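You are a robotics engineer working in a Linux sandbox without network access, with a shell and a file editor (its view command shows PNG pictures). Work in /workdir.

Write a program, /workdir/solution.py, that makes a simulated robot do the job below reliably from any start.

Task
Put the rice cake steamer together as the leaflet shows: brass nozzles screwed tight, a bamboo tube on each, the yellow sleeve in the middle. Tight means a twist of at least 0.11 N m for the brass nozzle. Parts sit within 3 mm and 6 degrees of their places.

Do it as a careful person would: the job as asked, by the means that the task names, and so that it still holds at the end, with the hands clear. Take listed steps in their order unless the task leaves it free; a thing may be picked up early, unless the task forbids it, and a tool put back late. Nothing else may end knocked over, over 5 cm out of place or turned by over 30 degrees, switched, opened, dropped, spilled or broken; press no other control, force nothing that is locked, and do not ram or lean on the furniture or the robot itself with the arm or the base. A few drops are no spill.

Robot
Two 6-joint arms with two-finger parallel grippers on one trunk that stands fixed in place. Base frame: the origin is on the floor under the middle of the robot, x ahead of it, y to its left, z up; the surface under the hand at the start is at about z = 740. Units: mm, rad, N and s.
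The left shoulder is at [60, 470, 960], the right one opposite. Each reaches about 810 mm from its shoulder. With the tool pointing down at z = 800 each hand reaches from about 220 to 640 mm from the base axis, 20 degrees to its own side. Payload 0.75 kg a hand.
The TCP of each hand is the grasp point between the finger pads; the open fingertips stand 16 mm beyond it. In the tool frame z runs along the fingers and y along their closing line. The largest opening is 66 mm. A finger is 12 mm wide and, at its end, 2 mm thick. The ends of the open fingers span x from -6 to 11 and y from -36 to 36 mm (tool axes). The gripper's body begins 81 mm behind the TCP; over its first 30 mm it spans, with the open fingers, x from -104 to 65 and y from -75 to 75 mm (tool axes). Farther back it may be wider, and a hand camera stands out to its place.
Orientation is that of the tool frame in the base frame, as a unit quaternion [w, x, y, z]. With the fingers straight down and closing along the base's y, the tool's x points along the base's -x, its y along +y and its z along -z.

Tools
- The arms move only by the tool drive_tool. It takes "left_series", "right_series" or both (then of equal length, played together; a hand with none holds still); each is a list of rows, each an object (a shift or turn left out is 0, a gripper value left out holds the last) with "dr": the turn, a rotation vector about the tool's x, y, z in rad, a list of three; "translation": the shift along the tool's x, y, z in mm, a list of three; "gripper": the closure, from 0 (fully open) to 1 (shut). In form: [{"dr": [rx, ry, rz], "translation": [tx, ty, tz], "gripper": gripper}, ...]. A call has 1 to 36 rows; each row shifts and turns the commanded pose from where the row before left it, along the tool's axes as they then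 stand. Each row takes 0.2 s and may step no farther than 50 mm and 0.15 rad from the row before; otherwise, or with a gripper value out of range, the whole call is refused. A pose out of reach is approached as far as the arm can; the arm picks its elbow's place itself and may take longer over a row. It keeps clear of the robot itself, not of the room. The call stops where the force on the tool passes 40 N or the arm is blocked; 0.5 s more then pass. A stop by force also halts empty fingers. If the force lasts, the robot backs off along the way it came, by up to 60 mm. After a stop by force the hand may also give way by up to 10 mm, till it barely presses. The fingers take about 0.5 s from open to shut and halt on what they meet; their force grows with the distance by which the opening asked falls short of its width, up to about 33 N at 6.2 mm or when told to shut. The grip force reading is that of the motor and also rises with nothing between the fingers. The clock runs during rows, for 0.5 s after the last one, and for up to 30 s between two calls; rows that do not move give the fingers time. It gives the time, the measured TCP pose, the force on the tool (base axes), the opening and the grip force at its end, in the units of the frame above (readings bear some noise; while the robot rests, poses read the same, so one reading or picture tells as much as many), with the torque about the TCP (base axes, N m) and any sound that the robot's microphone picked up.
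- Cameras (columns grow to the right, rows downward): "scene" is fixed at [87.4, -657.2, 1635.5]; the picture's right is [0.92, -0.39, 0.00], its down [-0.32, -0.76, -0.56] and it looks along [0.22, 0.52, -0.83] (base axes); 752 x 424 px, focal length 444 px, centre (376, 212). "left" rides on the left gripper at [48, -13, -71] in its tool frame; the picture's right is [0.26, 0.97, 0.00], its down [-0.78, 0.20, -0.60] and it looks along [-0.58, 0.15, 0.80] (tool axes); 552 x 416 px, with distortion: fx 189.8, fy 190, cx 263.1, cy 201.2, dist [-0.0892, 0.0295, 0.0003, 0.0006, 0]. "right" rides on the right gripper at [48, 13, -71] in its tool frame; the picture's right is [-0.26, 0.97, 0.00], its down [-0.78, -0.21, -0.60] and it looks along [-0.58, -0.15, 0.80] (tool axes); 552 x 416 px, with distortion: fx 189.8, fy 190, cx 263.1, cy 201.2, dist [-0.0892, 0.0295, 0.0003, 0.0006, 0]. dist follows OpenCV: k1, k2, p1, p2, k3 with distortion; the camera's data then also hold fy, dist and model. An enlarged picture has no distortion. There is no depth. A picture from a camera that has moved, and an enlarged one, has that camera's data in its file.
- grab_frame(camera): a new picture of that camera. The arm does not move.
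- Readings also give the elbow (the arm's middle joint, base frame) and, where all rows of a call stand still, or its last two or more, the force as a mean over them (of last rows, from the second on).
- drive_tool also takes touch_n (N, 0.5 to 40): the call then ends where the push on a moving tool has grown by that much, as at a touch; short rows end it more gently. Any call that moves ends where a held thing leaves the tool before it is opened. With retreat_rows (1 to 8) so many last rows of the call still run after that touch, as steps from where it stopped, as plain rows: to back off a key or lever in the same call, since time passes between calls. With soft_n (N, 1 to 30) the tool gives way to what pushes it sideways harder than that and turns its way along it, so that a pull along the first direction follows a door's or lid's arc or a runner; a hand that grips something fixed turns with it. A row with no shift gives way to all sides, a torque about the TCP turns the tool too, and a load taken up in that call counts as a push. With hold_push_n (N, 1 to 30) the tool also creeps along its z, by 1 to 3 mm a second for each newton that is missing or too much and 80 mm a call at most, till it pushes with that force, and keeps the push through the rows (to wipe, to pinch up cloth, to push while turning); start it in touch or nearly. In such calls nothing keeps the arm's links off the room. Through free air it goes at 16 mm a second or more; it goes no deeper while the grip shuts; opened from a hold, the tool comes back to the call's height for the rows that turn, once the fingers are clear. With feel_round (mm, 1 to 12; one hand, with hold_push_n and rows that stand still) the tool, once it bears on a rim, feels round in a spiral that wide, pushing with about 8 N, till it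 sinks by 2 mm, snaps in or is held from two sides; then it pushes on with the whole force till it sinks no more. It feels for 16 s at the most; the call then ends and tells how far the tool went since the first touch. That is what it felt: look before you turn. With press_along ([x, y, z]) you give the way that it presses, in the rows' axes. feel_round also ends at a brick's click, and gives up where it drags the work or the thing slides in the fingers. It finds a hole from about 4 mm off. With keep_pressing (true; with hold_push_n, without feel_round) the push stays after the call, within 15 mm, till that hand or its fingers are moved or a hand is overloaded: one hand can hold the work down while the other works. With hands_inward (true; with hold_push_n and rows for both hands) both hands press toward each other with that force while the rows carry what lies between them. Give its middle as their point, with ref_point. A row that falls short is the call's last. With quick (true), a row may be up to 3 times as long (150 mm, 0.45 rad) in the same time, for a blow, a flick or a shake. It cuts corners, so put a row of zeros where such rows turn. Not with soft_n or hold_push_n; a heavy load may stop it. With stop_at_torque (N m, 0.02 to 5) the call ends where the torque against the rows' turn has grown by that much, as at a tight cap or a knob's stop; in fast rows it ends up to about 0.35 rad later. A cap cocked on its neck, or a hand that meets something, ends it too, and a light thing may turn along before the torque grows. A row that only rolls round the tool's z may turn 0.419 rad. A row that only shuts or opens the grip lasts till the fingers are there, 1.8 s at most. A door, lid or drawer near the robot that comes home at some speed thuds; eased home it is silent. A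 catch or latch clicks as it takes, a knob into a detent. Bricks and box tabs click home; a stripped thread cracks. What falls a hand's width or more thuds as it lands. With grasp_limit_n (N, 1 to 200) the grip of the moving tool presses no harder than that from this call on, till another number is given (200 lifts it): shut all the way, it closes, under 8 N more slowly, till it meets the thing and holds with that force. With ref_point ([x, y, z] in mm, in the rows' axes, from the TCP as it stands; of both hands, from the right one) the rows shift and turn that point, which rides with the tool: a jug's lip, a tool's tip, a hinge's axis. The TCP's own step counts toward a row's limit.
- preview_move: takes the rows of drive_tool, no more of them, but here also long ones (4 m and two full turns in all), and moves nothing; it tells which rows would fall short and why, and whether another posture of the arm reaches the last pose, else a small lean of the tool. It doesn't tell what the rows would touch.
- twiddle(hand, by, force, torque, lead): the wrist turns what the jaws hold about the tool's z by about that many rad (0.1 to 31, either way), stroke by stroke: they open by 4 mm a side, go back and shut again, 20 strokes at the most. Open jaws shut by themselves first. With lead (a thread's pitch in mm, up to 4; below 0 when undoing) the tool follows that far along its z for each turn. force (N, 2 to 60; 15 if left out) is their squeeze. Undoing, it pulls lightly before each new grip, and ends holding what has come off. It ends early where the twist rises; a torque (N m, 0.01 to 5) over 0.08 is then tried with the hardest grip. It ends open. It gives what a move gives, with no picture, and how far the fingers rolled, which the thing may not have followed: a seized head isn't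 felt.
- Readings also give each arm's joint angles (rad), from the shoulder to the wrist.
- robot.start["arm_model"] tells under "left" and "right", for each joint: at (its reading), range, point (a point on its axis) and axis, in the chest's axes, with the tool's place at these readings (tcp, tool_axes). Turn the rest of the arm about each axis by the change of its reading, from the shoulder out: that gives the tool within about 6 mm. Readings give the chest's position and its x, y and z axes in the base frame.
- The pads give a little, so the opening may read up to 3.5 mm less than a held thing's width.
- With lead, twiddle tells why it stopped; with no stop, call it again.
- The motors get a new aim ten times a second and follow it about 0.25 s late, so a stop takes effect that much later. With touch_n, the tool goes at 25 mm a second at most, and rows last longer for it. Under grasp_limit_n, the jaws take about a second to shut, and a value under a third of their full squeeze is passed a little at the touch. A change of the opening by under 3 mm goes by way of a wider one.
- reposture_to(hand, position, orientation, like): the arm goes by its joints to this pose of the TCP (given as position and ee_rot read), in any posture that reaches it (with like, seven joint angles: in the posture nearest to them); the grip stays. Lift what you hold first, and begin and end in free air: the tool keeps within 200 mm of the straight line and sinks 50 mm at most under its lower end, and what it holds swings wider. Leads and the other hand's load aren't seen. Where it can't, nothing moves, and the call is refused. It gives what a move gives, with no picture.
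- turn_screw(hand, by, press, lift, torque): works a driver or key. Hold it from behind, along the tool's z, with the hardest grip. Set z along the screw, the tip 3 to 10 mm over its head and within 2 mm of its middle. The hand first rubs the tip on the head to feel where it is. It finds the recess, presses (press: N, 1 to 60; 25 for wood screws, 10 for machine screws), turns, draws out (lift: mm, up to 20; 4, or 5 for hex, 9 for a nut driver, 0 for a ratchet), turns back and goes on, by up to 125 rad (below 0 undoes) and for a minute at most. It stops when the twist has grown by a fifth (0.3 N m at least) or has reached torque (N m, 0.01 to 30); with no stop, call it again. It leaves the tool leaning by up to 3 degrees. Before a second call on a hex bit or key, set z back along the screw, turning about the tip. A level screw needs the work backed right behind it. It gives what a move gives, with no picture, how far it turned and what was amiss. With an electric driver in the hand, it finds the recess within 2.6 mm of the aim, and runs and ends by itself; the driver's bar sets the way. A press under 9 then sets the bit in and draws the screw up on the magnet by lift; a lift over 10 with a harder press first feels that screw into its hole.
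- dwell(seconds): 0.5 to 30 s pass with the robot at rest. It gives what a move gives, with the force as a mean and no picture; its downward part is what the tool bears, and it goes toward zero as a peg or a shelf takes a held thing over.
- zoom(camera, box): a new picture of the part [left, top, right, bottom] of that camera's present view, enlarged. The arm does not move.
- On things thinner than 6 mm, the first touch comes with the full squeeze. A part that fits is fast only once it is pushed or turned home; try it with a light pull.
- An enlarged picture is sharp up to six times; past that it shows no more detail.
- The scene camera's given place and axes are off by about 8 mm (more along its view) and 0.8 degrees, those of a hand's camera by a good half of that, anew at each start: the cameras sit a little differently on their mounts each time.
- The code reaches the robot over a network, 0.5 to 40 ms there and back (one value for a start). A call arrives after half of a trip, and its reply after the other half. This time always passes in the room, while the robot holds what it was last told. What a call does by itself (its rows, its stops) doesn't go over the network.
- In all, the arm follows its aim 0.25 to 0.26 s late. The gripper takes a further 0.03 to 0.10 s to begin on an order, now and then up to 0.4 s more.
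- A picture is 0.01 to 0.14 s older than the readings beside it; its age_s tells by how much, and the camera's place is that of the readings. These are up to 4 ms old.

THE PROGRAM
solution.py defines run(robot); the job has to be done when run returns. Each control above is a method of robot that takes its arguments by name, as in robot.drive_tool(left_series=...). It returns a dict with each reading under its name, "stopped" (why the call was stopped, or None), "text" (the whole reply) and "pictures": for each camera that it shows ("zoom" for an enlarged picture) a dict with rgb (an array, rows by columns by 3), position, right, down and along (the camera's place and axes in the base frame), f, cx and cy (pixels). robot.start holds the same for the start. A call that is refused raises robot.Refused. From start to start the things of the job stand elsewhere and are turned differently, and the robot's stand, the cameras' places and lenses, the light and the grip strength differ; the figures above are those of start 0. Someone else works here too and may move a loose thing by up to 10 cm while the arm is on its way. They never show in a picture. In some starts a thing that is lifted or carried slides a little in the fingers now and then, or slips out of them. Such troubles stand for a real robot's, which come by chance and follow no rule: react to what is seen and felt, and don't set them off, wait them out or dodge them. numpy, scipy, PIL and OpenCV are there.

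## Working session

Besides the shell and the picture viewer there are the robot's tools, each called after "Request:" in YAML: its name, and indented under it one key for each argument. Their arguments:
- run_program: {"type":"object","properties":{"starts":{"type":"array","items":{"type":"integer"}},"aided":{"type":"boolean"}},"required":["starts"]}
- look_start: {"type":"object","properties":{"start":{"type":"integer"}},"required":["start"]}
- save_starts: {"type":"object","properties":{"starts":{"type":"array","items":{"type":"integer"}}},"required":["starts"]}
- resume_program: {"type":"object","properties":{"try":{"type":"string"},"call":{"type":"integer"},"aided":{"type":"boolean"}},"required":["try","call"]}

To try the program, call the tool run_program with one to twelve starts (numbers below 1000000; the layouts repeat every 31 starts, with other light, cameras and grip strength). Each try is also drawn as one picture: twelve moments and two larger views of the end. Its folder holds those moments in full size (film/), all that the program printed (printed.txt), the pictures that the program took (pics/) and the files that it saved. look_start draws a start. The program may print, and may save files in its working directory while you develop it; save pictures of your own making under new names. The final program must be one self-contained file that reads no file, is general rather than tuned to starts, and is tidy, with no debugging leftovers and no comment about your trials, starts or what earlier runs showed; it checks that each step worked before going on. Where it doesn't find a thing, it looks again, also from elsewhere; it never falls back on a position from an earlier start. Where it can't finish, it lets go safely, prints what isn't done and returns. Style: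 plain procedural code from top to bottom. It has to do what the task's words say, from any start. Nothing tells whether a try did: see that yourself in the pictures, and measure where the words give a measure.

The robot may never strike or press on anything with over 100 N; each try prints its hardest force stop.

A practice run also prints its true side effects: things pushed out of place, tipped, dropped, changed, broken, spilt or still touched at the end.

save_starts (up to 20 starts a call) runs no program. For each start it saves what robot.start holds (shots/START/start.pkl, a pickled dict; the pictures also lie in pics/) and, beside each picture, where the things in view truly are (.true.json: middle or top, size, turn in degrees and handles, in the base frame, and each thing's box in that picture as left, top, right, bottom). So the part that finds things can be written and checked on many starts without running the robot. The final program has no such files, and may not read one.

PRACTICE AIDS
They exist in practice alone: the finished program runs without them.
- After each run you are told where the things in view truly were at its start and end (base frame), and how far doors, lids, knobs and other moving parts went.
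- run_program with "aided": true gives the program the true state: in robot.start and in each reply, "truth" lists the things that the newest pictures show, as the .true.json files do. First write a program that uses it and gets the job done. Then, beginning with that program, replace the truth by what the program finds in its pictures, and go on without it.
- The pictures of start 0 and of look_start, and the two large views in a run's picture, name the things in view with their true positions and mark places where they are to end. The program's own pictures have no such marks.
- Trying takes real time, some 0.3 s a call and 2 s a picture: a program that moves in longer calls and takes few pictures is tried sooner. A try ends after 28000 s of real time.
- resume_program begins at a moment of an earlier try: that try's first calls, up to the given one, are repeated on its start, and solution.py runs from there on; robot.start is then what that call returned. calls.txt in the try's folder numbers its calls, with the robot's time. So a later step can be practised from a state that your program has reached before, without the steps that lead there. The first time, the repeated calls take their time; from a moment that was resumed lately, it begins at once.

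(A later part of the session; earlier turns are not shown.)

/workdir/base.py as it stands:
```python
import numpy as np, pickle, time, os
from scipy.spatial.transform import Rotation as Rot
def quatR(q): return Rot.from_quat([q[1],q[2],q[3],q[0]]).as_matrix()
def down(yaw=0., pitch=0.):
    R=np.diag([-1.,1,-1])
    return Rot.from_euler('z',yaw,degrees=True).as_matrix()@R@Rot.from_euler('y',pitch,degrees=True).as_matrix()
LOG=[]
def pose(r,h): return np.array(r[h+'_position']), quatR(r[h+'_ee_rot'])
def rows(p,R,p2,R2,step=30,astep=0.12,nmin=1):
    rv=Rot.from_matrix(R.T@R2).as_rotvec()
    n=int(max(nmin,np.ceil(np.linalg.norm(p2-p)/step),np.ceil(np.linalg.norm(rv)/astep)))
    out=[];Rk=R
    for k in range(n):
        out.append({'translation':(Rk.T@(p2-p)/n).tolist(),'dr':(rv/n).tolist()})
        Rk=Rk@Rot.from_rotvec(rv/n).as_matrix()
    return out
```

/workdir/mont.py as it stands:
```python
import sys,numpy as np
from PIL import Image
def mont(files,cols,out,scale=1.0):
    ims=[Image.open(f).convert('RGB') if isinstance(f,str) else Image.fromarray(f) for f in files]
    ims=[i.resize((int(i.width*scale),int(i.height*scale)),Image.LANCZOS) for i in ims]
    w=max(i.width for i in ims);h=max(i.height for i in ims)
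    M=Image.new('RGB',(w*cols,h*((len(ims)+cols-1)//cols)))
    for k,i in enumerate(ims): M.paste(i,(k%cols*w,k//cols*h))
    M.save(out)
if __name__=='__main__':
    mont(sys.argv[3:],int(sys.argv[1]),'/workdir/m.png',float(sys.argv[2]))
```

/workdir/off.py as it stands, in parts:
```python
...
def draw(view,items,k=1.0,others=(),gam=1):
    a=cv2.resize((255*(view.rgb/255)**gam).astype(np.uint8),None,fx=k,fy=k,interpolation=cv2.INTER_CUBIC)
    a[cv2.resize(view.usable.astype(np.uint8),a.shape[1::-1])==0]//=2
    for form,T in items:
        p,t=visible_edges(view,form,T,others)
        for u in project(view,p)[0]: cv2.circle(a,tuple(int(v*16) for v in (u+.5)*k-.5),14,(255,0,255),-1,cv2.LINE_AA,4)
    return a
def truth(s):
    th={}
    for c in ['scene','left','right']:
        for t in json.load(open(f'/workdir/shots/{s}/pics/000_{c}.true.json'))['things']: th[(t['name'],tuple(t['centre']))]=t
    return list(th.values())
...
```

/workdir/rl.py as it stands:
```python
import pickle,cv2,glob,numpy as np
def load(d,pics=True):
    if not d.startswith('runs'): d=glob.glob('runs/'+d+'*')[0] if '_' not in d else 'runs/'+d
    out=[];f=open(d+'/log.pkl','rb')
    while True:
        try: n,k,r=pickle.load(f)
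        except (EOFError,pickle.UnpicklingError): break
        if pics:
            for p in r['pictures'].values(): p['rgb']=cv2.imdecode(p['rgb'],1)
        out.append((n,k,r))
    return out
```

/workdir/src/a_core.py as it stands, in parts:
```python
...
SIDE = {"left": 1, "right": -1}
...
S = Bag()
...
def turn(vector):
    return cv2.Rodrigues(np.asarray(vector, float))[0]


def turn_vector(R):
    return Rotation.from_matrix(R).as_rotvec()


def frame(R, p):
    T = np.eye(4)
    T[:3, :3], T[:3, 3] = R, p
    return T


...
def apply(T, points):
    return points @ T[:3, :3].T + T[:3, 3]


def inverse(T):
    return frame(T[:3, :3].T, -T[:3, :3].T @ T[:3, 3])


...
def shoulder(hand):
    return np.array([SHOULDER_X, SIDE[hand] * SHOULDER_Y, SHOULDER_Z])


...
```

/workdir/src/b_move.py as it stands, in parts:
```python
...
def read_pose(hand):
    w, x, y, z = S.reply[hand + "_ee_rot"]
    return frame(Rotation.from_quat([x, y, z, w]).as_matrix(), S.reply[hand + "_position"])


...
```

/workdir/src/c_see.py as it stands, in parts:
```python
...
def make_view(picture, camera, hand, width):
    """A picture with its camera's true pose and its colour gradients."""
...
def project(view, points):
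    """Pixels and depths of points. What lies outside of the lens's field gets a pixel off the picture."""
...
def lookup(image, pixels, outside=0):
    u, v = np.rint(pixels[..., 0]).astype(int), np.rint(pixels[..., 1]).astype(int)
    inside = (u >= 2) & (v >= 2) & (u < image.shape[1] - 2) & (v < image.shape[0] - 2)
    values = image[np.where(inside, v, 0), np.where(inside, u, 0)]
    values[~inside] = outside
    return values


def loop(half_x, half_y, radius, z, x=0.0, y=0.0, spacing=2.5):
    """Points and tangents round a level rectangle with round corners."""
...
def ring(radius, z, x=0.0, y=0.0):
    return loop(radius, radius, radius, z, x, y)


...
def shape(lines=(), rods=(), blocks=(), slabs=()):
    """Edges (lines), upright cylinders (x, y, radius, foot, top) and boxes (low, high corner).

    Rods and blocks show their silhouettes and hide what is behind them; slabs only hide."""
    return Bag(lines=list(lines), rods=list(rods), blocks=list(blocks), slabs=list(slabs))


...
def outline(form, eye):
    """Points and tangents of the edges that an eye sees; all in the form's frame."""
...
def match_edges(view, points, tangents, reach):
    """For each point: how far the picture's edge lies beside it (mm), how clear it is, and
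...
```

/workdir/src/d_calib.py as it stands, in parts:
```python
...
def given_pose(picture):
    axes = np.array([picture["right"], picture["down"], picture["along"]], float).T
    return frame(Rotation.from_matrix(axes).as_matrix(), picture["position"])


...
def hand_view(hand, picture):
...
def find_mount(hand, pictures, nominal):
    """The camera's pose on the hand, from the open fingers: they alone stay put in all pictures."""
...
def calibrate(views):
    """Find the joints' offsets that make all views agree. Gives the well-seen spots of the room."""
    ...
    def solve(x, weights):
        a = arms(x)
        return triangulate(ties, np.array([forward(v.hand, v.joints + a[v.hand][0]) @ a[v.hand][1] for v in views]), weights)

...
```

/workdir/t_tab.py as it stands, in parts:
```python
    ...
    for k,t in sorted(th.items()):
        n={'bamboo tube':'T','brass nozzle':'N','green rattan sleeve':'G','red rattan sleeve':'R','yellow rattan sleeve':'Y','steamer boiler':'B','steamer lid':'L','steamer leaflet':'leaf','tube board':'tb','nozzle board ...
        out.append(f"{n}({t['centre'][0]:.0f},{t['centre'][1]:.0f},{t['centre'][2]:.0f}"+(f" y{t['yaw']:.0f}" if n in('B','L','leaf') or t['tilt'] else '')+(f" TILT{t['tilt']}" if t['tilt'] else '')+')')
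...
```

View /workdir/m.png

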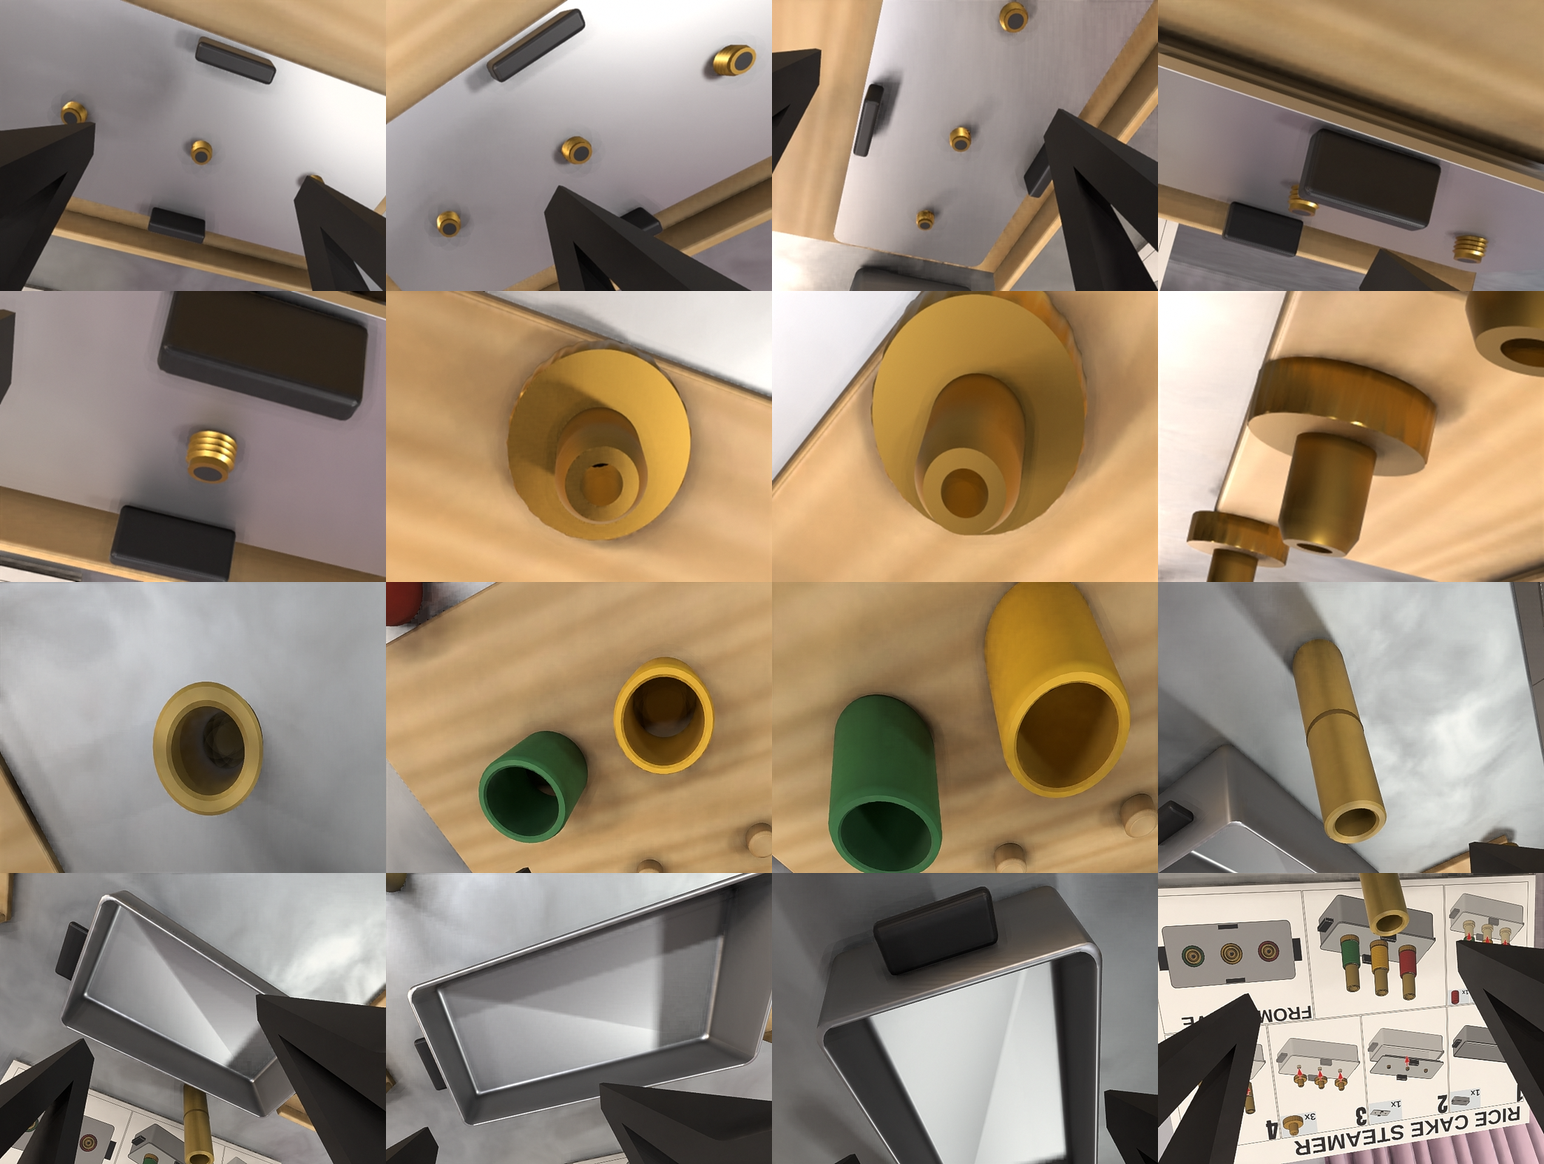

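```bash
cd /workdir && cat >> off.py <<'EOF'
def cal(s):
    S.arm,views,more,spots=pickle.load(open(f'cal{s}.pkl','rb'))
    for v in views+more:
        w=make_view({'rgb':v.rgb,'f':1,'cx':0,'cy':0},None,None,None);v.gx,v.gy=w.gx,w.gy
    return views,more,spots
EOF
cat > t_v.py <<'EOF'
exec(open('off.py').read())
TUBE=shape([ring(13.1,110),ring(10.6,110)],[(0,0,14,0,109)])
SLV=shape([ring(17.8,55),ring(15.3,55)],[(0,0,19,0,54)])
NOZ=shape([ring(19,11),ring(7,35),ring(3.8,35)],[(0,0,19,0,11),(0,0,8.8,11,31)])
F={'bamboo tube':TUBE,'brass nozzle':NOZ}
for s in (3,4,6,8,9,13):
    views,more,spots=cal(s);print('start',s)
    for t in truth(s):
        form=SLV if 'sleeve' in t['name'] else F.get(t['name'])
        if form is None or t['tilt']: continue
        p=np.r_[t['centre'][:2],t['foot_top_z'][0]];out=[]
        for h in SIDE:
            vs=[v for v in views if v.hand==h and np.linalg.norm(v.camera[:3,3]-p)<420]
            T,sh,n=fit(vs,form,frame(np.eye(3),p),(10,10,10),reaches=(8,6,4,3,2,1.2,1))
            out.append(f"{h[0]} {np.round(T[:3,3]-p,1)} {sh:.2f} {n}" if n>150 else h[0]+' -')
        print('  ',t['name'][:8],p,*out)
EOF
python t_v.py
```

```text
start 3
   bamboo t [ 538. -207.  740.] l - r [ 0.6 -4.2 -2.3] 0.54 571
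   red ratt [ 281. -303.  740.] l - r [-0.1 -1.9  0. ] 0.58 220
   bamboo t [588.  50. 740.] l [ 2.6 -5.5 -1. ] 0.48 354 r -
   yellow r [ 396. -335.  750.] l - r [-0.7 -3.2  1.2] 0.57 517
   bamboo t [ 311. -167.  750.] l - r [ 0.  -0.6 -2.9] 0.40 174
   green ra [ 470. -411.  740.] l - r [-1.  -2.8  0.7] 0.56 495
   brass no [359. 354. 750.] l [ 1.5 -2.4 -3.4] 0.43 477 r -
   brass no [329.  24. 740.] l [ 1.1 -3.5 -5.7] 0.41 191 r -
   brass no [315. -97. 740.] l - r [ 0.4 -3.4  2.8] 0.67 216
start 4
   bamboo t [ 676. -218.  740.] l - r -
   red ratt [442. -94. 740.] l [ 1.7 -4.9 -2.3] 0.55 193 r [ 0.8 -2.1  0.6] 0.49 509
   bamboo t [ 480. -314.  750.] l - r [-0.9 -2.4 -1.1] 0.46 771
   yellow r [ 379. -270.  740.] l - r [ 0.2 -1.1 -0.6] 0.44 451
   bamboo t [ 463. -166.  740.] l - r [ 0.5 -1.9  2.2] 0.49 559
   green ra [ 493. -439.  740.] l - r [-0.6 -2.1 -1.7] 0.52 440
   brass no [398. 306. 750.] l [ 2.1 -1.6  1.5] 0.44 520 r -
start 6
   bamboo t [ 535. -234.  740.] l - r [-1.7 -7.3  1.5] 0.34 736
   red ratt [ 492. -121.  750.] l [ 0.1 -8.3 -8.8] 0.41 220 r [ 0.7 -5.9 -2.4] 0.45 458
   bamboo t [273. -15. 740.] l - r -
   yellow r [576. -90. 740.] l - r [ 0.8 -7.8 -1.4] 0.35 343
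   bamboo t [ 452. -335.  740.] l - r [ 0.1 -1.5  0.7] 0.31 613
   green ra [ 395. -359.  740.] l - r [-4.3 -2.   1.2] 0.41 378
   brass no [301. 286. 750.] l [ 2.9 -2.4 -6.9] 0.37 317 r -
   brass no [275. 409. 740.] l [ 2.7 -3.7 -5. ] 0.49 168 r -
   brass no [288. 106. 740.] l [ 1.  -5.3 -5.2] 0.59 282 r -
start 8
   bamboo t [396.  28. 740.] l [ 0.4 -9.8 -9.5] 0.39 275 r [ 1.8 -9.9  3.1] 0.34 170
   red ratt [ 552. -231.  740.] l - r [-3.3 -8.2  0.2] 0.34 608
   bamboo t [ 304. -342.  750.] l - r [-4.3 -2.9  2.8] 0.38 236
   yellow r [ 384. -383.  750.] l - r [-6.  -4.1  1.6] 0.44 346
   green ra [ 347. -143.  740.] l - r [-1.  -7.6 -4.1] 0.42 220
   brass no [348. 259. 750.] l [ 1.2 -6.6 -4.5] 0.38 408 r -
   brass no [374. 166. 750.] l [-0.6 -6.5  1.1] 0.44 305 r -
start 9
   bamboo t [ 401. -326.  750.] l - r [ 3.1  0.4 -3.9] 0.46 603
   red ratt [ 601. -278.  740.] l - r [ 3.1  0.3 -2.5] 0.44 440
   bamboo t [ 413. -158.  750.] l - r [ 3.   0.1 -2.7] 0.43 439
   bamboo t [ 461. -242.  750.] l - r [ 3.5  0.5 -3.6] 0.42 644
   green ra [424. -99. 740.] l - r [ 4.7 -0.3 -2.7] 0.36 399
   brass no [323. 376. 740.] l [ 1.8  0.6 -1.1] 0.45 427 r -
   brass no [416. 157. 740.] l [ 1.6  0.3 -0.9] 0.43 331 r -
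   brass no [337. 228. 740.] l [ 1.9 -0.  -2.5] 0.39 317 r -
start 13
   bamboo t [ 332. -100.  740.] l - r [-5.3  3.8 -0.4] 0.50 236
   red ratt [ 586. -362.  740.] l - r [-3.3  3.  -0.9] 0.47 330
   bamboo t [ 449. -273.  750.] l - r [-3.5  2.3 -2.3] 0.41 708
   yellow r [ 353. -431.  750.] l - r [-4.9  3.3 -1. ] 0.47 330
   bamboo t [ 589. -294.  740.] l - r [-4.2  3.   0.7] 0.52 472
   green ra [ 532. -453.  750.] l - r [-3.9  2.3 -0.8] 0.54 386
   brass no [392. 257. 750.] l [-3.   1.6 -0.7] 0.42 416 r -
   brass no [415.   6. 740.] l [-1.5  1.6 -2.3] 0.48 221 r [-4.7  3.8 -3.4] 0.51 286
   brass no [326. 125. 740.] l [-3.   1.9 -0.7] 0.57 216 r -
```

```bash
cd /workdir && cat > t_z.py <<'EOF'
exec(open('off.py').read())
L=pickle.load(open('runs/005_start0/log.pkl','rb'))
for i,(h,r,p) in enumerate(L):
    c=list(p['pictures'].items())[0]
    print(i,h,c[0],np.round(c[1]['position']),np.round(c[1]['along'],2),round(c[1]['f']),r[h+'_opening'])
EOF
python t_z.py; cat runs/005_start0/printed.txt | tail -5; sed -n 1,60p ba.py
```

```text
66.2 0.2 82.8
50.3 0.0 84.5
33.1 0.0 86.4
16.2 0.1 88.4
0.0 26.0 90.3
import numpy as np,pickle,cv2,sys
from scipy.spatial.transform import Rotation as Rot
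from scipy.optimize import least_squares
from base import *
np.set_printoptions(suppress=True,precision=2,linewidth=160)
def camR(c): return Rot.from_matrix(np.array([c['right'],c['down'],c['along']]).T).as_matrix()
PT=np.array([[0,0,0],[0,0,0],[59.55,0,300],[59.55,0,500],[59.55,0,600],[59.55,0,704.7]])
def FK(h,q):
    sg=1 if h=='left' else -1
    ax=np.array([[0,0,-sg],[0,1,0],[0,1,0],[0,0,-sg],[0,1,0],[0,0,-sg]],float)
    n=len(q);R=np.tile(np.eye(3),(n,1,1));t=np.tile([60.,470*sg,960],(n,1));J=[]
    for k in range(6):
        J.append((t+R@PT[k],R@ax[k]))
        Ri=Rot.from_rotvec(q[:,k,None]*ax[k]).as_matrix()
        t=t+np.einsum('nij,nj->ni',R,PT[k]-Ri@PT[k]);R=R@Ri
    return t+R@np.array([59.55,0,799.7]),R,J
def grav(h,q):
    p,R,J=FK(h,q)
    coms=[(1,0.8,(J[1][0]+J[2][0])*.5),(2,0.7,(J[2][0]+J[4][0])*.5),(5,0.9,J[4][0]*.55+p*.45-R[:,:,0]*15)]
    T=np.zeros((len(q),6))
    for k in range(6):
        for l,m,c in coms:
            if l>=k: T[:,k]+=(np.cross(c-J[k][0],[0,0,-9.81*m/1000])*J[k][1]).sum(1)
    return T
s=int(sys.argv[1])
obs,V=pickle.load(open(f'obs{s}.pkl','rb'))
pi=obs[:,0].astype(int);ci=obs[:,1].astype(int);uv=obs[:,2:]
H=np.array([v[0] for v in V]);Q=np.array([np.array(v[1][v[0]+'_joint angles'])[[0,1,3,4,5,6]] for v in V])
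P0=np.array([v[2]['position'] for v in V]);R0=np.array([camR(v[2]) for v in V])
G=np.zeros_like(Q);DQ=np.zeros_like(Q);TP=np.zeros((len(V),3));TR=np.zeros((len(V),3,3))
for h in('left','right'):
    m=H==h;G[m]=grav(h,Q[m]);TP[m],TR[m],_=FK(h,Q[m]);DQ[m]=np.sign(np.diff(Q[m],axis=0,prepend=Q[m][:1]))
LP=np.einsum('nji,nj->ni',TR,P0-TP);LR=TR.transpose(0,2,1)@R0
def cams(x):
    P=np.zeros_like(P0);R=np.zeros_like(R0);tp=P.copy();tR=R.copy()
    for k,h in enumerate(('left','right')):
        y=x[k*NP:(k+1)*NP];m=H==h
        dq=np.radians(y[:6]+y[12:18]*G[m]+y[18:24]*DQ[m]+y[24:30]*np.tanh(G[m]/0.03))
        p,r,_=FK(h,Q[m]+dq);tp[m]=p;tR[m]=r
        P[m]=p+np.einsum('nij,nj->ni',r,LP[m]+y[6:9]);R[m]=r@Rot.from_rotvec(np.radians(y[9:12])).as_matrix()@LR[m]
    return P,R,tp,tR
NP=30
def tri(P,R,w):
    d=np.einsum('nij,nj->ni',R[ci],np.c_[uv,np.ones(len(uv))]);d/=np.linalg.norm(d,axis=1)[:,None]
    A=(np.eye(3)-d[:,:,None]*d[:,None,:])*w[:,None,None];b=np.einsum('nij,nj->ni',A,P[ci])
    n=pi.max()+1
    AA=np.stack([np.bincount(pi,A.reshape(-1,9)[:,k],n) for k in range(9)],1).reshape(-1,3,3)+1e-9*np.eye(3)
    bb=np.stack([np.bincount(pi,b[:,k],n) for k in range(3)],1)
    X=np.linalg.solve(AA,bb[...,None])[...,0]
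    v=X[pi]-P[ci];dist=np.linalg.norm(v,axis=1)
    return X,np.cross(v/dist[:,None],d)*190,dist
def fit(free,x,iters=12,cf=None,sig=None):
    cf=cf or cams
    w=np.ones(len(uv));wd=w.copy()
    for it in range(iters):
        X,e,dist=tri(*cf(x)[:2],w*wd);en=np.linalg.norm(e,axis=1);wd=(300/np.clip(dist,100,3000))**2
        sc=max(0.4,np.median(en)*1.5);w=1/(1+(en/sc)**2)
        f=lambda x:np.r_[(tri(*cf(x)[:2],w*wd)[1]*np.sqrt(w)[:,None]).ravel()/0.5,x[free]/sig[free]]
        r=f(x);J=np.empty((len(r),len(free)),np.float32)
        for k,i in enumerate(free):Traceback (most recent call last):
  File "/workdir/t_z.py", line 5, in <module>
    print(i,h,c[0],np.round(c[1]['position']),np.round(c[1]['along'],2),round(c[1]['f']),r[h+'_opening'])
                                                                                         ~^^^^^^^^^^^^^^
KeyError: 'start_opening'
```

```bash
cd /workdir && cat > t_z.py <<'EOF'
exec(open('off.py').read())
L=pickle.load(open('runs/005_start0/log.pkl','rb'))
for i,(h,r,p) in enumerate(L):
    if h=='start': continue
    c=list(p['pictures'].items())[0]
    if c[0]=='zoom': print(i,h,c[0],np.round(c[1]['position']),np.round(c[1]['along'],2),round(c[1]['f']),r[h+'_opening'])
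EOF
python t_z.py; sed -n 60,100p ba.py; timeout 250 python ba.py 0 | tail -20
```

```text
2 left zoom [392. 152. 924.] [ 0.58  0.15 -0.8 ] 451 65.7
4 left zoom [396. 138. 919.] [ 0.39 -0.23 -0.89] 492 65.7
6 left zoom [427. 275. 924.] [ 0.14 -0.57 -0.81] 505 65.7
8 left zoom [299. 117. 814.] [0.99 0.15 0.01] 712 65.7
10 left zoom [320. 156. 850.] [ 0.89  0.16 -0.42] 1031 65.7
13 left zoom [288. 229. 918.] [ 0.57  0.16 -0.81] 1000 65.7
15 left zoom [294. 293. 899.] [ 0.54 -0.63 -0.56] 953 65.7
17 left zoom [304. 459. 824.] [ 0.15 -0.99 -0.06] 1468 65.7
20 right zoom [ 350. -218. 1022.] [ 0.57 -0.15 -0.81] 787 66.2
22 right zoom [ 322. -385.  958.] [ 0.57 -0.14 -0.81] 544 66.2
24 right zoom [ 264. -406.  926.] [ 0.9  -0.15 -0.41] 598 66.2
26 right zoom [ 299. -361.  959.] [ 0.46  0.83 -0.32] 540 66.2
28 right zoom [ 396. -195. 1003.] [ 0.52  0.31 -0.8 ] 378 66.2
30 right zoom [ 430. -156. 1003.] [ 0.58 -0.14 -0.8 ] 377 66.2
32 right zoom [ 468. -298.  944.] [ 0.14  0.82 -0.56] 547 66.2
34 right zoom [ 399. -137.  991.] [ 0.93  0.18 -0.32] 456 66.2
        for k,i in enumerate(free):
            y=x.copy();y[i]+=1e-3;J[:,k]=(f(y)-r)/1e-3
        A=(J.T.astype(float)@J);x=x.copy();x[free]-=np.linalg.solve(A,J.T@r)
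    print('median px',np.median(en),np.percentile(en,[75,90]));return x,X,np.sqrt(np.diag(np.linalg.inv(A)))
sig=np.tile(np.r_[[3]*6,[4]*3,[.5]*3,[1]*6,[.5]*6,[.5]*6],2)
x=np.zeros(2*NP)
print('raw',np.median(np.linalg.norm(tri(P0,R0,np.ones(len(uv)))[1],axis=1)))
for name,idx in(('offs',list(range(12))),('grav',list(range(18))),('all',list(range(30)))):
    free=np.array(idx+[i+NP for i in idx]);x,X,sd=fit(free,x,sig=sig);print(name)
    for k in range(2): print(x[k*NP:(k+1)*NP][:len(idx)].reshape(-1,6))
    print('sd',sd[:len(idx)].reshape(-1,6))
    hh,ee=np.histogram(X[:,2],np.arange(700,800,3));print([(int(e),int(a)) for a,e in zip(hh,ee) if a>8])
P,R,tp,tR=cams(x)
print(np.c_[TP,tp-TP,np.degrees(Rot.from_matrix(tR@TR.transpose(0,2,1)).as_rotvec()),G][::4])
def cf(y):
    y=y.reshape(-1,6);return P+y[:,:3],Rot.from_rotvec(np.radians(y[:,3:])).as_matrix()@R
y,X,sd=fit(np.arange(len(V)*6),np.zeros(len(V)*6),5,cf,np.tile([3,3,3,1,1,1.],len(V)))
print('free dev rms',y.reshape(-1,6).std(0),np.median(sd.reshape(-1,6),0))
 [0.   0.01 0.01 0.01 0.01 0.01]
 [0.5  0.49 0.49 0.02 0.02 0.07]]
[(727, 9), (730, 9), (733, 34), (736, 73), (739, 68), (742, 44), (745, 40), (748, 36), (751, 38), (754, 28), (757, 21), (760, 17), (763, 19), (766, 17), (769, 20), (772, 13), (775, 11), (778, 16), (781, 9), (784, 11), (787, 12), (790, 19), (796, 19)]
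[[ 467.7   378.67  913.74    2.67   -0.78   -3.41   -0.6    -0.98    1.62    0.      6.55    3.45    0.02    0.03    0.  ]
 [ 369.88  329.91  947.59    1.45   -1.02   -3.08   -0.17   -0.78    1.73    0.      5.75    3.19   -0.17   -0.22    0.  ]
 [ 455.77  259.52  958.3     1.2    -1.13   -3.73   -0.73   -0.92    1.25    0.      7.96    3.47    0.04   -0.2     0.  ]
 [ 334.22  173.71  959.49    3.51   -3.42   -4.4    -0.52   -0.53    1.94    0.      6.79    3.41   -0.13   -0.17   -0.  ]
 [ 366.18  135.8   968.16    2.73   -3.39   -5.47   -0.94   -0.64    1.36    0.      8.09    3.47    0.01   -0.21    0.  ]
 [ 378.8    73.05  985.94    2.45   -3.63   -1.46   -1.04   -0.38    1.31    0.      8.9     3.36   -0.09   -0.12    0.  ]
 [ 358.02    0.64  935.84    2.02   -3.51   -8.04   -0.6     0.26    1.53    0.      9.26    3.55   -0.01   -0.      0.  ]
 [ 282.03  -75.71  865.44    1.55   -3.52   -2.26   -1.3     0.15    0.97    0.      9.61    3.72    0.14    0.09   -0.01]
 [ 474.23 -340.47  962.23    2.79   -4.51    3.77   -2.66   -0.22   -3.21    0.      7.13    3.58    0.01   -0.05    0.  ]
 [ 393.68 -299.49  921.31    3.33   -3.93    2.59   -2.21    0.69   -2.34    0.      5.28    3.46   -0.11    0.15    0.  ]
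 [ 387.09 -224.09  980.48    4.25   -4.29    3.57   -3.49   -1.24   -2.81    0.      7.25    3.44   -0.03   -0.21    0.  ]
 [ 469.5  -134.35  917.91    1.57   -4.17    2.21   -2.25   -0.1    -3.      0.      8.33    3.77    0.03    0.13    0.  ]
 [ 387.78  -71.99  907.42    4.2    -3.9     2.31   -2.18   -0.81   -2.9     0.      8.07    3.71    0.07    0.11   -0.  ]
 [ 457.79  -43.7   929.43    0.57   -6.53   -0.89   -3.2     0.1    -2.86    0.      9.31    3.61   -0.15    0.02    0.01]
 [ 463.23  -36.16  897.9     0.79   -6.06    0.71   -2.34   -0.19   -3.47    0.      9.41    3.62    0.02    0.      0.  ]]
median px 0.16687939795888984 [0.35 1.11]
free dev rms [0.68 0.84 1.91 0.27 0.31 0.15] [0.93 0.97 1.02 0.14 0.2  0.12]
```

```bash
cd /workdir && ls runs/004_start0; python - <<'EOF'
import pickle
L=pickle.load(open('runs/004_start0/log.pkl','rb'))
print(len(L),[type(x) for x in L[1]],L[1][0]); print([ (k if not isinstance(v,dict) else (k,list(v))) for k,v in L[1][-1].items()][:30])
EOF
```

```text
calls.txt
film
film.png
log.pkl
pics
printed.txt
solution.py
62 [<class 'str'>, <class 'dict'>, <class 'dict'>] left
['stopped', 'text', 'taken', 'truth', ('pictures', ['left'])]
```

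```bash
cd /workdir && cat > t_c0.py <<'EOF'
exec(open('off.py').read())
L=pickle.load(open('runs/004_start0/log.pkl','rb'));S.arm={};views=[]
for h in SIDE:
    raw=[(r,p['pictures'][h]) for hh,r,p in L if hh==h and h in p['pictures']]
    Ms=[]
    for S.reply,c in raw: Ms.append(inverse(read_pose(h))@given_pose(c))
    M=frame(Rotation.from_matrix([m[:3,:3] for m in Ms]).mean().as_matrix(),np.mean(Ms,0)[:3,3])
    S.arm[h]=Bag(offsets=np.zeros(6),given_mount=M,mount=find_mount(h,[c for _,c in raw],M))
    for S.reply,c in raw[::2]: views.append(hand_view(h,c))
spots=calibrate(views);print(S.dbg)
L=pickle.load(open('runs/005_start0/log.pkl','rb'));more=[]
for h,S.reply,p in L:
    if h in SIDE and 'zoom' in p['pictures']: more.append(hand_view(h,p['pictures']['zoom']))
for v in views+more: del v.gx,v.gy
pickle.dump((S.arm,views,more,spots),open('cal0.pkl','wb'))
EOF
python t_c0.py
cat > dims.py <<'EOF'
exec(open('off.py').read())
def dimfit(views,make,d,Ts,sd,reaches=(4,3,2,1.5,1,.7,.5,.4,.4),pose=(4,4,4,1,1,2)):
    global hidden
    names=list(d);x0=np.array([d[k] for k in names],float);x=x0.copy();n=len(x);T0=[T.copy() for T in Ts];Ts=list(Ts)
    firm=np.r_[[1/sd.get(k,1.5)**2 for k in names],np.tile(1/np.r_[pose[:3],np.radians(pose[3:])]**2,len(views))]
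    real=hidden
    for it,reach in enumerate(reaches):
        mk=lambda x:make(Bag(**dict(zip(names,x))));rows=[]
        for i,(v,T) in enumerate(zip(views,Ts)):
            eye=apply(inverse(T),v.camera[:3,3]);hidden=lambda f,e,p:np.zeros(len(p),bool)
            E=outline(mk(x),eye);D=[]
            for e in np.eye(n):
                E2=outline(mk(x+1e-5*e),eye);D.append((E2[:,:3]-E[:,:3])/1e-5@T[:3,:3].T if len(E2)==len(E) else 0*E[:,:3])
            hidden=real;P=apply(T,E[:,:3]);ok=~hidden(mk(x),eye,E[:,:3])&lookup(v.usable,project(v,P)[0],False)
            off,clear,pull,scale=match_edges(v,P[ok],E[ok,3:]@T[:3,:3].T,reach)
            J=np.zeros((ok.sum(),len(firm)));J[:,:n]=np.stack([(a[ok]*pull).sum(1) for a in D],1)*(it>=2)
            J[:,n+6*i:n+6*i+6]=np.c_[pull,np.cross(P[ok]-T[:3,3],pull)];rows.append(np.c_[off,clear,scale,J])
        rows=np.vstack(rows);off,clear,scale,J=rows[:,0],rows[:,1],rows[:,2],rows[:,3:];sp=np.hypot(.1,.4/scale)
        away=np.r_[x-x0,np.concatenate([np.r_[T[:3,3]-A[:3,3],turn_vector(T[:3,:3]@A[:3,:3].T)] for T,A in zip(Ts,T0)])];st=0*firm
        for lo in (.6,.4,.25,.25):
            w=clear/(1+((off-J@st)/np.maximum(lo*reach,sp))**2)**2/sp**2/3;H=J.T@(J*w[:,None])+np.diag(firm);st=np.linalg.solve(H,J.T@(w*off)-firm*away)
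        x=x+st[:n];Ts=[frame(turn(s[3:])@T[:3,:3],T[:3,3]+s[:3]) for T,s in zip(Ts,st[n:].reshape(-1,6))]
    e=np.sqrt(np.diag(np.linalg.inv(H)))
    print(' '.join(f'{k}={a:.2f}±{b:.2f}' for k,a,b in zip(names,x,e)));print(st[n:].size//6,np.round([T[:3,3] for T in Ts],1).tolist())
    return mk(x),Ts
EOF
cat > t_d.py <<'EOF'
exec(open('dims.py').read())
views,more,spots=cal(0);ims=[]
def show(vs,f,Ts):
    ims.extend(draw(v,[(f,T)],gam=.7) for v,T in zip(vs,Ts))
at=lambda *p,yaw=0:frame(turn(np.radians(yaw)*Z),p)
vs=more[5:8]
f,Ts=dimfit(vs,lambda d:shape([ring(d.R,d.h),ring(d.R,0),ring(d.rt,d.H),ring(d.rh,d.H),ring(d.r,d.h),ring(d.r,d.hc)],[(0,0,d.R,0,d.h),(0,0,d.r,d.h,d.hc)]),dict(R=19,h=11,rt=7,H=35,rh=3.8,r=8.8,hc=31),[at(323,243,750)]*3,dict(R=.01,H=.3),(8,6,4,3,2,1.5,1,.7,.5,.4,.4));show(vs,f,Ts)
vs=[more[8],more[11]]
f,Ts=dimfit(vs,lambda d:shape([ring(d.ro,110),ring(d.ri,110),ring(14,0),ring(d.rb,108)],[(0,0,14,0,109)]),dict(ro=13.1,ri=10.8,rb=9.5),[at(352,-229,740)]*2,{},(8,6,4,3,2,1.5,1,.7,.5,.4,.4));show(vs,f,Ts)
vs=[more[9],more[10]]*2
f,Ts=dimfit(vs,lambda d:shape([ring(d.ro,55),ring(d.ri,55),ring(19,.5)],[(0,0,19,0,54)]),dict(ro=17.6,ri=15.3),[at(347,-390,750)]*2+[at(360,-456,750)]*2,{},(8,6,4,3,2,1.5,1,.7,.5,.4,.4));show(vs,f,Ts)
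mont(ims,3,'m.png')
EOF
python t_d.py
```

```text
(array([-0.  , -0.01,  0.01,  0.01, -0.02,  0.02,  0.14, -0.04, -0.08, -0.  , -0.  , -0.  ,  0.01,  0.01, -0.01, -0.03,  0.03,  0.06, -0.03, -0.05, -0.02, -0.  ,  0.  ,  0.  ]), np.float64(0.5376043010630421), 2716)
R=19.00±0.01 h=11.90±0.11 rt=6.79±0.05 H=34.56±0.16 rh=3.81±0.04 r=8.72±0.03 hc=30.66±0.21
3 [[326.7, 242.8, 753.8], [326.6, 243.4, 754.3], [327.2, 243.8, 752.9]]
ro=13.94±0.09 ri=10.24±0.10 rb=9.50±1.50
2 [[353.3, -229.2, 741.4], [351.0, -231.5, 744.7]]
ro=18.01±0.06 ri=15.00±0.05
4 [[347.4, -392.3, 752.5], [348.3, -392.4, 753.3], [360.0, -459.0, 752.3], [360.9, -459.1, 753.1]]
```

View /workdir/m.png

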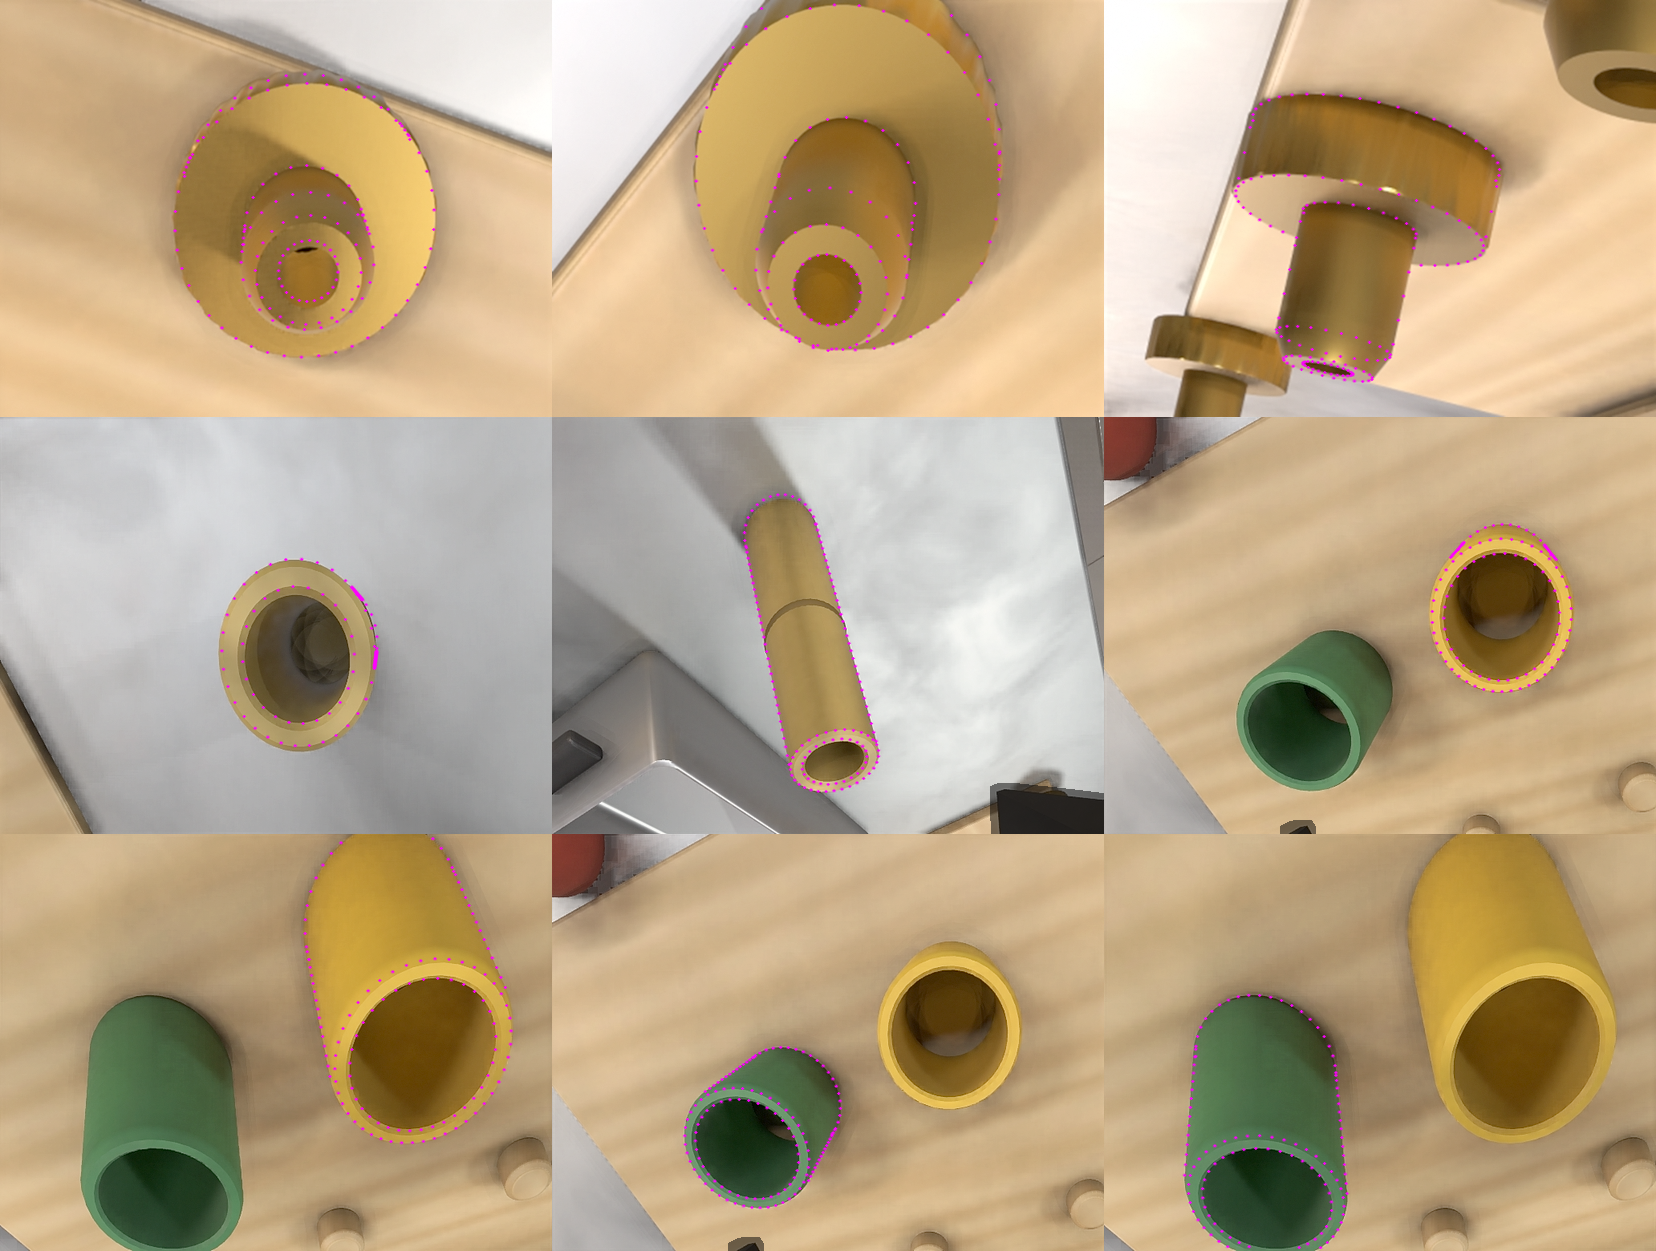

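```bash
cd /workdir && cat > t_d.py <<'EOF'
exec(open('dims.py').read())
views,more,spots=cal(0);ims=[]
def show(vs,f,Ts):
    ims.extend(draw(v,[(f,T)],gam=.7) for v,T in zip(vs,Ts))
at=lambda *p,yaw=0:frame(turn(np.radians(yaw)*Z),p)
vs=more[0:5]
def lid(d):
    L=[loop(d.a,d.b,d.rc,d.zp)];rods=[];bl=[]
    for k in (-1,0,1):
        L+=[ring(d.rt,d.zs,k*d.sp),ring(d.rh,d.zs,k*d.sp)];rods.append((k*d.sp,0,d.rs,d.zp,d.zs-2))
    for s in (1,-1):
        y=sorted([s*d.t0,s*d.t1]);bl.append(([-d.tl,y[0],d.zp],[d.tl,y[1],d.zt]))
    return shape(L,rods,bl)
f,Ts=dimfit(vs,lid,dict(a=116,b=56,rc=8,zp=9,rt=4.7,zs=19,rh=3,sp=66,rs=6,t0=46,t1=54,tl=17,zt=29),[at(470,167,752,yaw=-91)]*5,dict(a=.1,b=.3,zt=.3,sp=5,t0=4,t1=4,tl=4,zs=4,zp=3),(8,6,6,4,4,3,3,2,1.5,1,.7,.5,.4,.4),(2,2,2,.5,.5,1));show(vs,f,Ts)
vs=more[12:15]
def boiler(d):
    L=[loop(d.a,d.b,d.rc,65),loop(d.a-d.w,d.b-d.w,d.rc-d.w,65)];bl=[]
    for s in (1,-1):
        x=sorted([s*d.a,s*133]);bl.append(([x[0],-d.hw,d.h0],[x[1],d.hw,d.h1]))
    return shape(L,[],bl,[([-d.a,-d.b,0],[d.a,d.b,64])])
f,Ts=dimfit(vs,boiler,dict(a=115,b=55,rc=10,w=2,hw=22,h0=44,h1=52),[at(482,-122,742,yaw=-92)]*3,dict(b=.1,a=3,hw=5,h0=6,h1=6,rc=3),(8,6,6,4,4,3,3,2,1.5,1,.7,.5,.4,.4),(2,2,2,.5,.5,1));show(vs,f,Ts)
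mont(ims,3,'m.png')
EOF
python t_d.py
```

```text
a=116.01±0.10 b=55.98±0.13 rc=7.86±1.28 zp=11.93±0.29 rt=4.70±0.04 zs=20.87±0.29 rh=3.29±0.03 sp=68.72±0.16 rs=5.69±0.07 t0=46.62±0.13 t1=53.63±0.14 tl=17.10±0.06 zt=28.97±0.28
5 [[470.6, 166.5, 752.9], [470.7, 164.9, 751.9], [470.3, 166.7, 752.6], [469.3, 167.6, 751.4], [468.8, 167.4, 751.7]]
a=114.79±0.12 b=54.97±0.06 rc=9.58±0.33 w=1.97±0.04 hw=21.58±0.09 h0=43.15±0.45 h1=47.62±0.27
3 [[483.0, -122.0, 739.0], [482.7, -122.2, 739.2], [482.7, -121.5, 740.6]]
```

View /workdir/m.png

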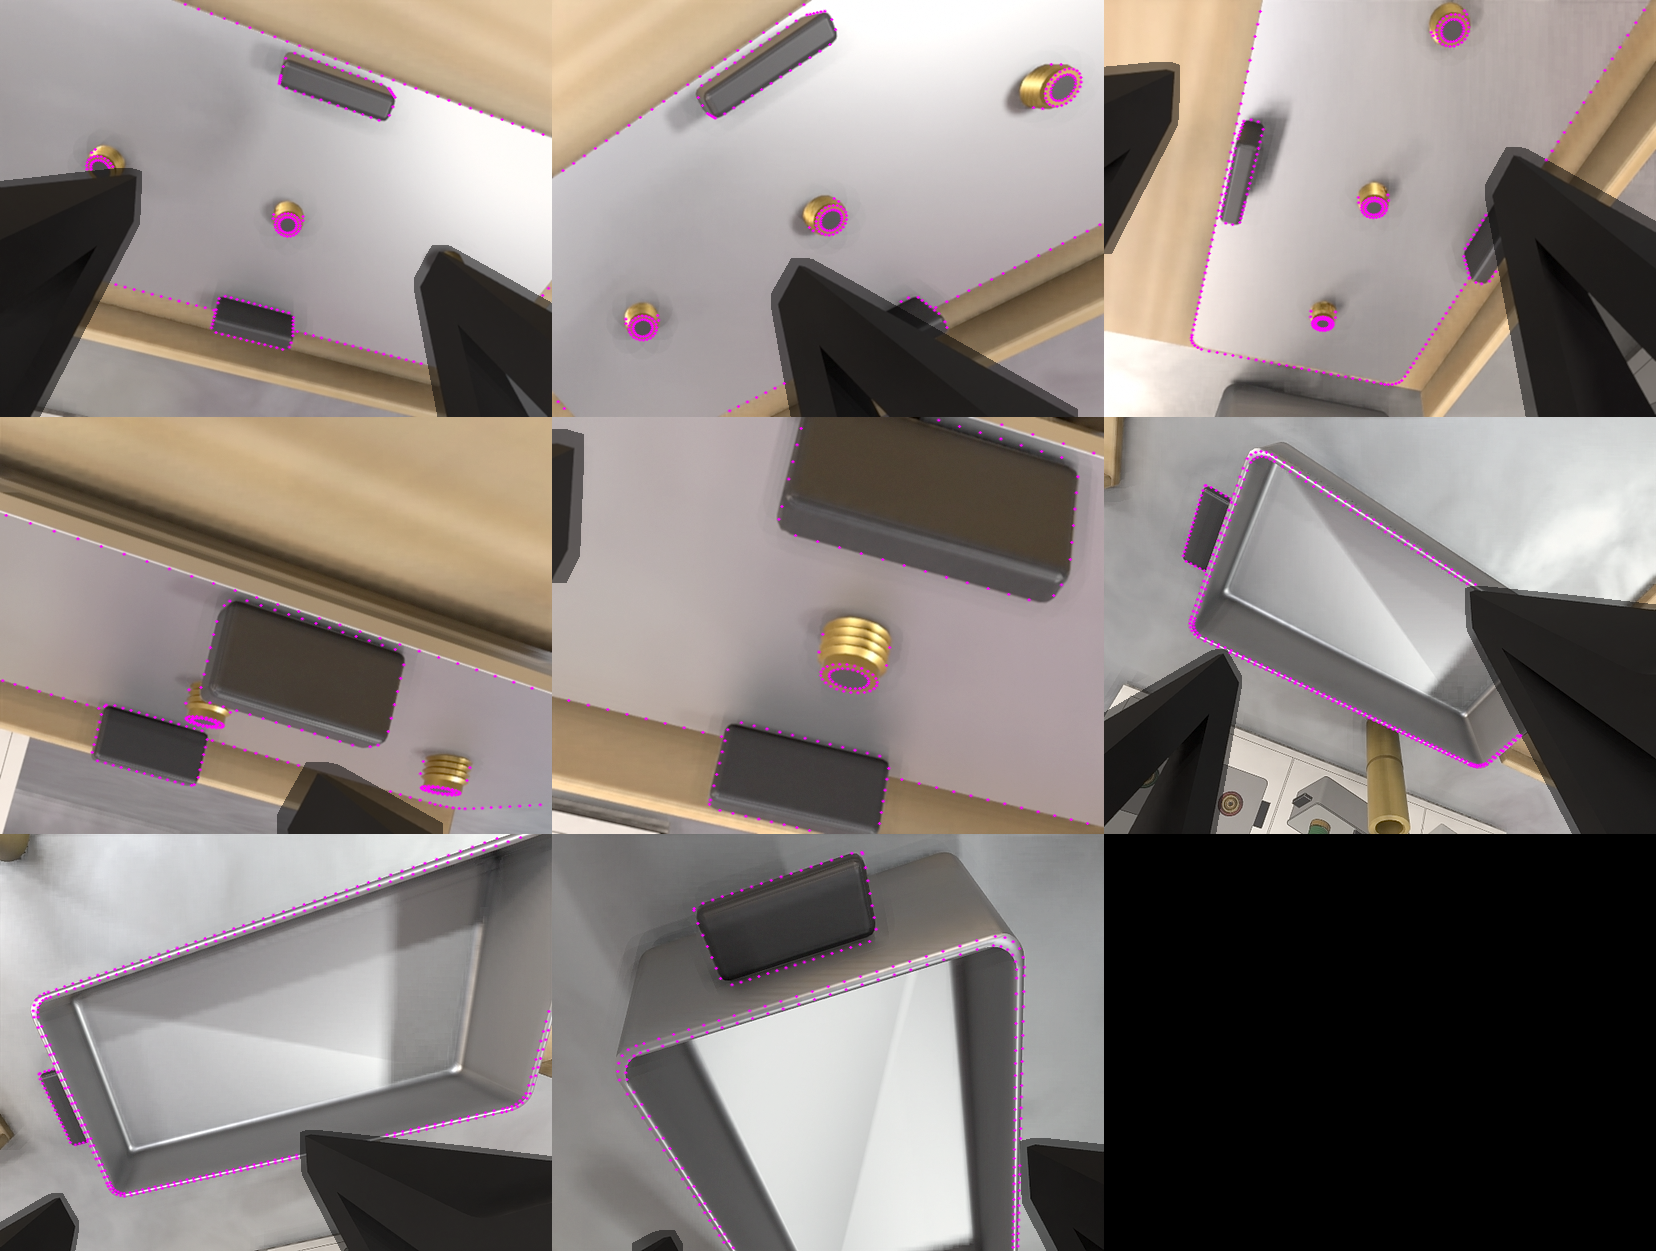

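```bash
cd /workdir
cat > t_lay.py <<'EOF'
exec(open('off.py').read())
ims=[]
for s in range(16):
    a=np.full((400,520,3),255,np.uint8);P=lambda p:(int(260-p[1]*.42),int(420-p[0]*.45*.42/.45*1.0-30))
    for h in SIDE: cv2.circle(a,P(shoulder(h)),int(595*.42),(200,200,255),1)
    th=truth(s);th.sort(key=lambda t:'board' not in t['name'])
    for t in th:
        c=np.array(t['centre'][:2]);n=t['name']
        col={'bamboo':(190,160,60),'brass':(255,120,0),'green':(0,150,0),'red':(220,0,0),'yellow':(240,220,0)}.get(n.split()[0])
        if col and t['tilt']<80: cv2.circle(a,P(c),int(t['size'][1]/2*.42)+1,col,-1);continue
        R=turn(np.radians(t['yaw'])*Z)[:2,:2];q=np.array([[1,1],[1,-1],[-1,-1],[-1,1]])*np.array(t['size'][:2])/2@R.T+c
        cv2.fillPoly(a,[np.array([P(p) for p in q])],col or {'steamer boiler':(90,90,90),'steamer lid':(170,170,200),'steamer leaflet':(220,220,220)}.get(n,(235,210,170)))
    cv2.putText(a,str(s),(5,25),0,.9,(0,0,0),2);cv2.rectangle(a,(0,0),(519,399),(0,0,0));ims.append(a[:330])
mont(ims,4,'m.png',.9)
EOF
python t_lay.py
```

```text
(no output)
```

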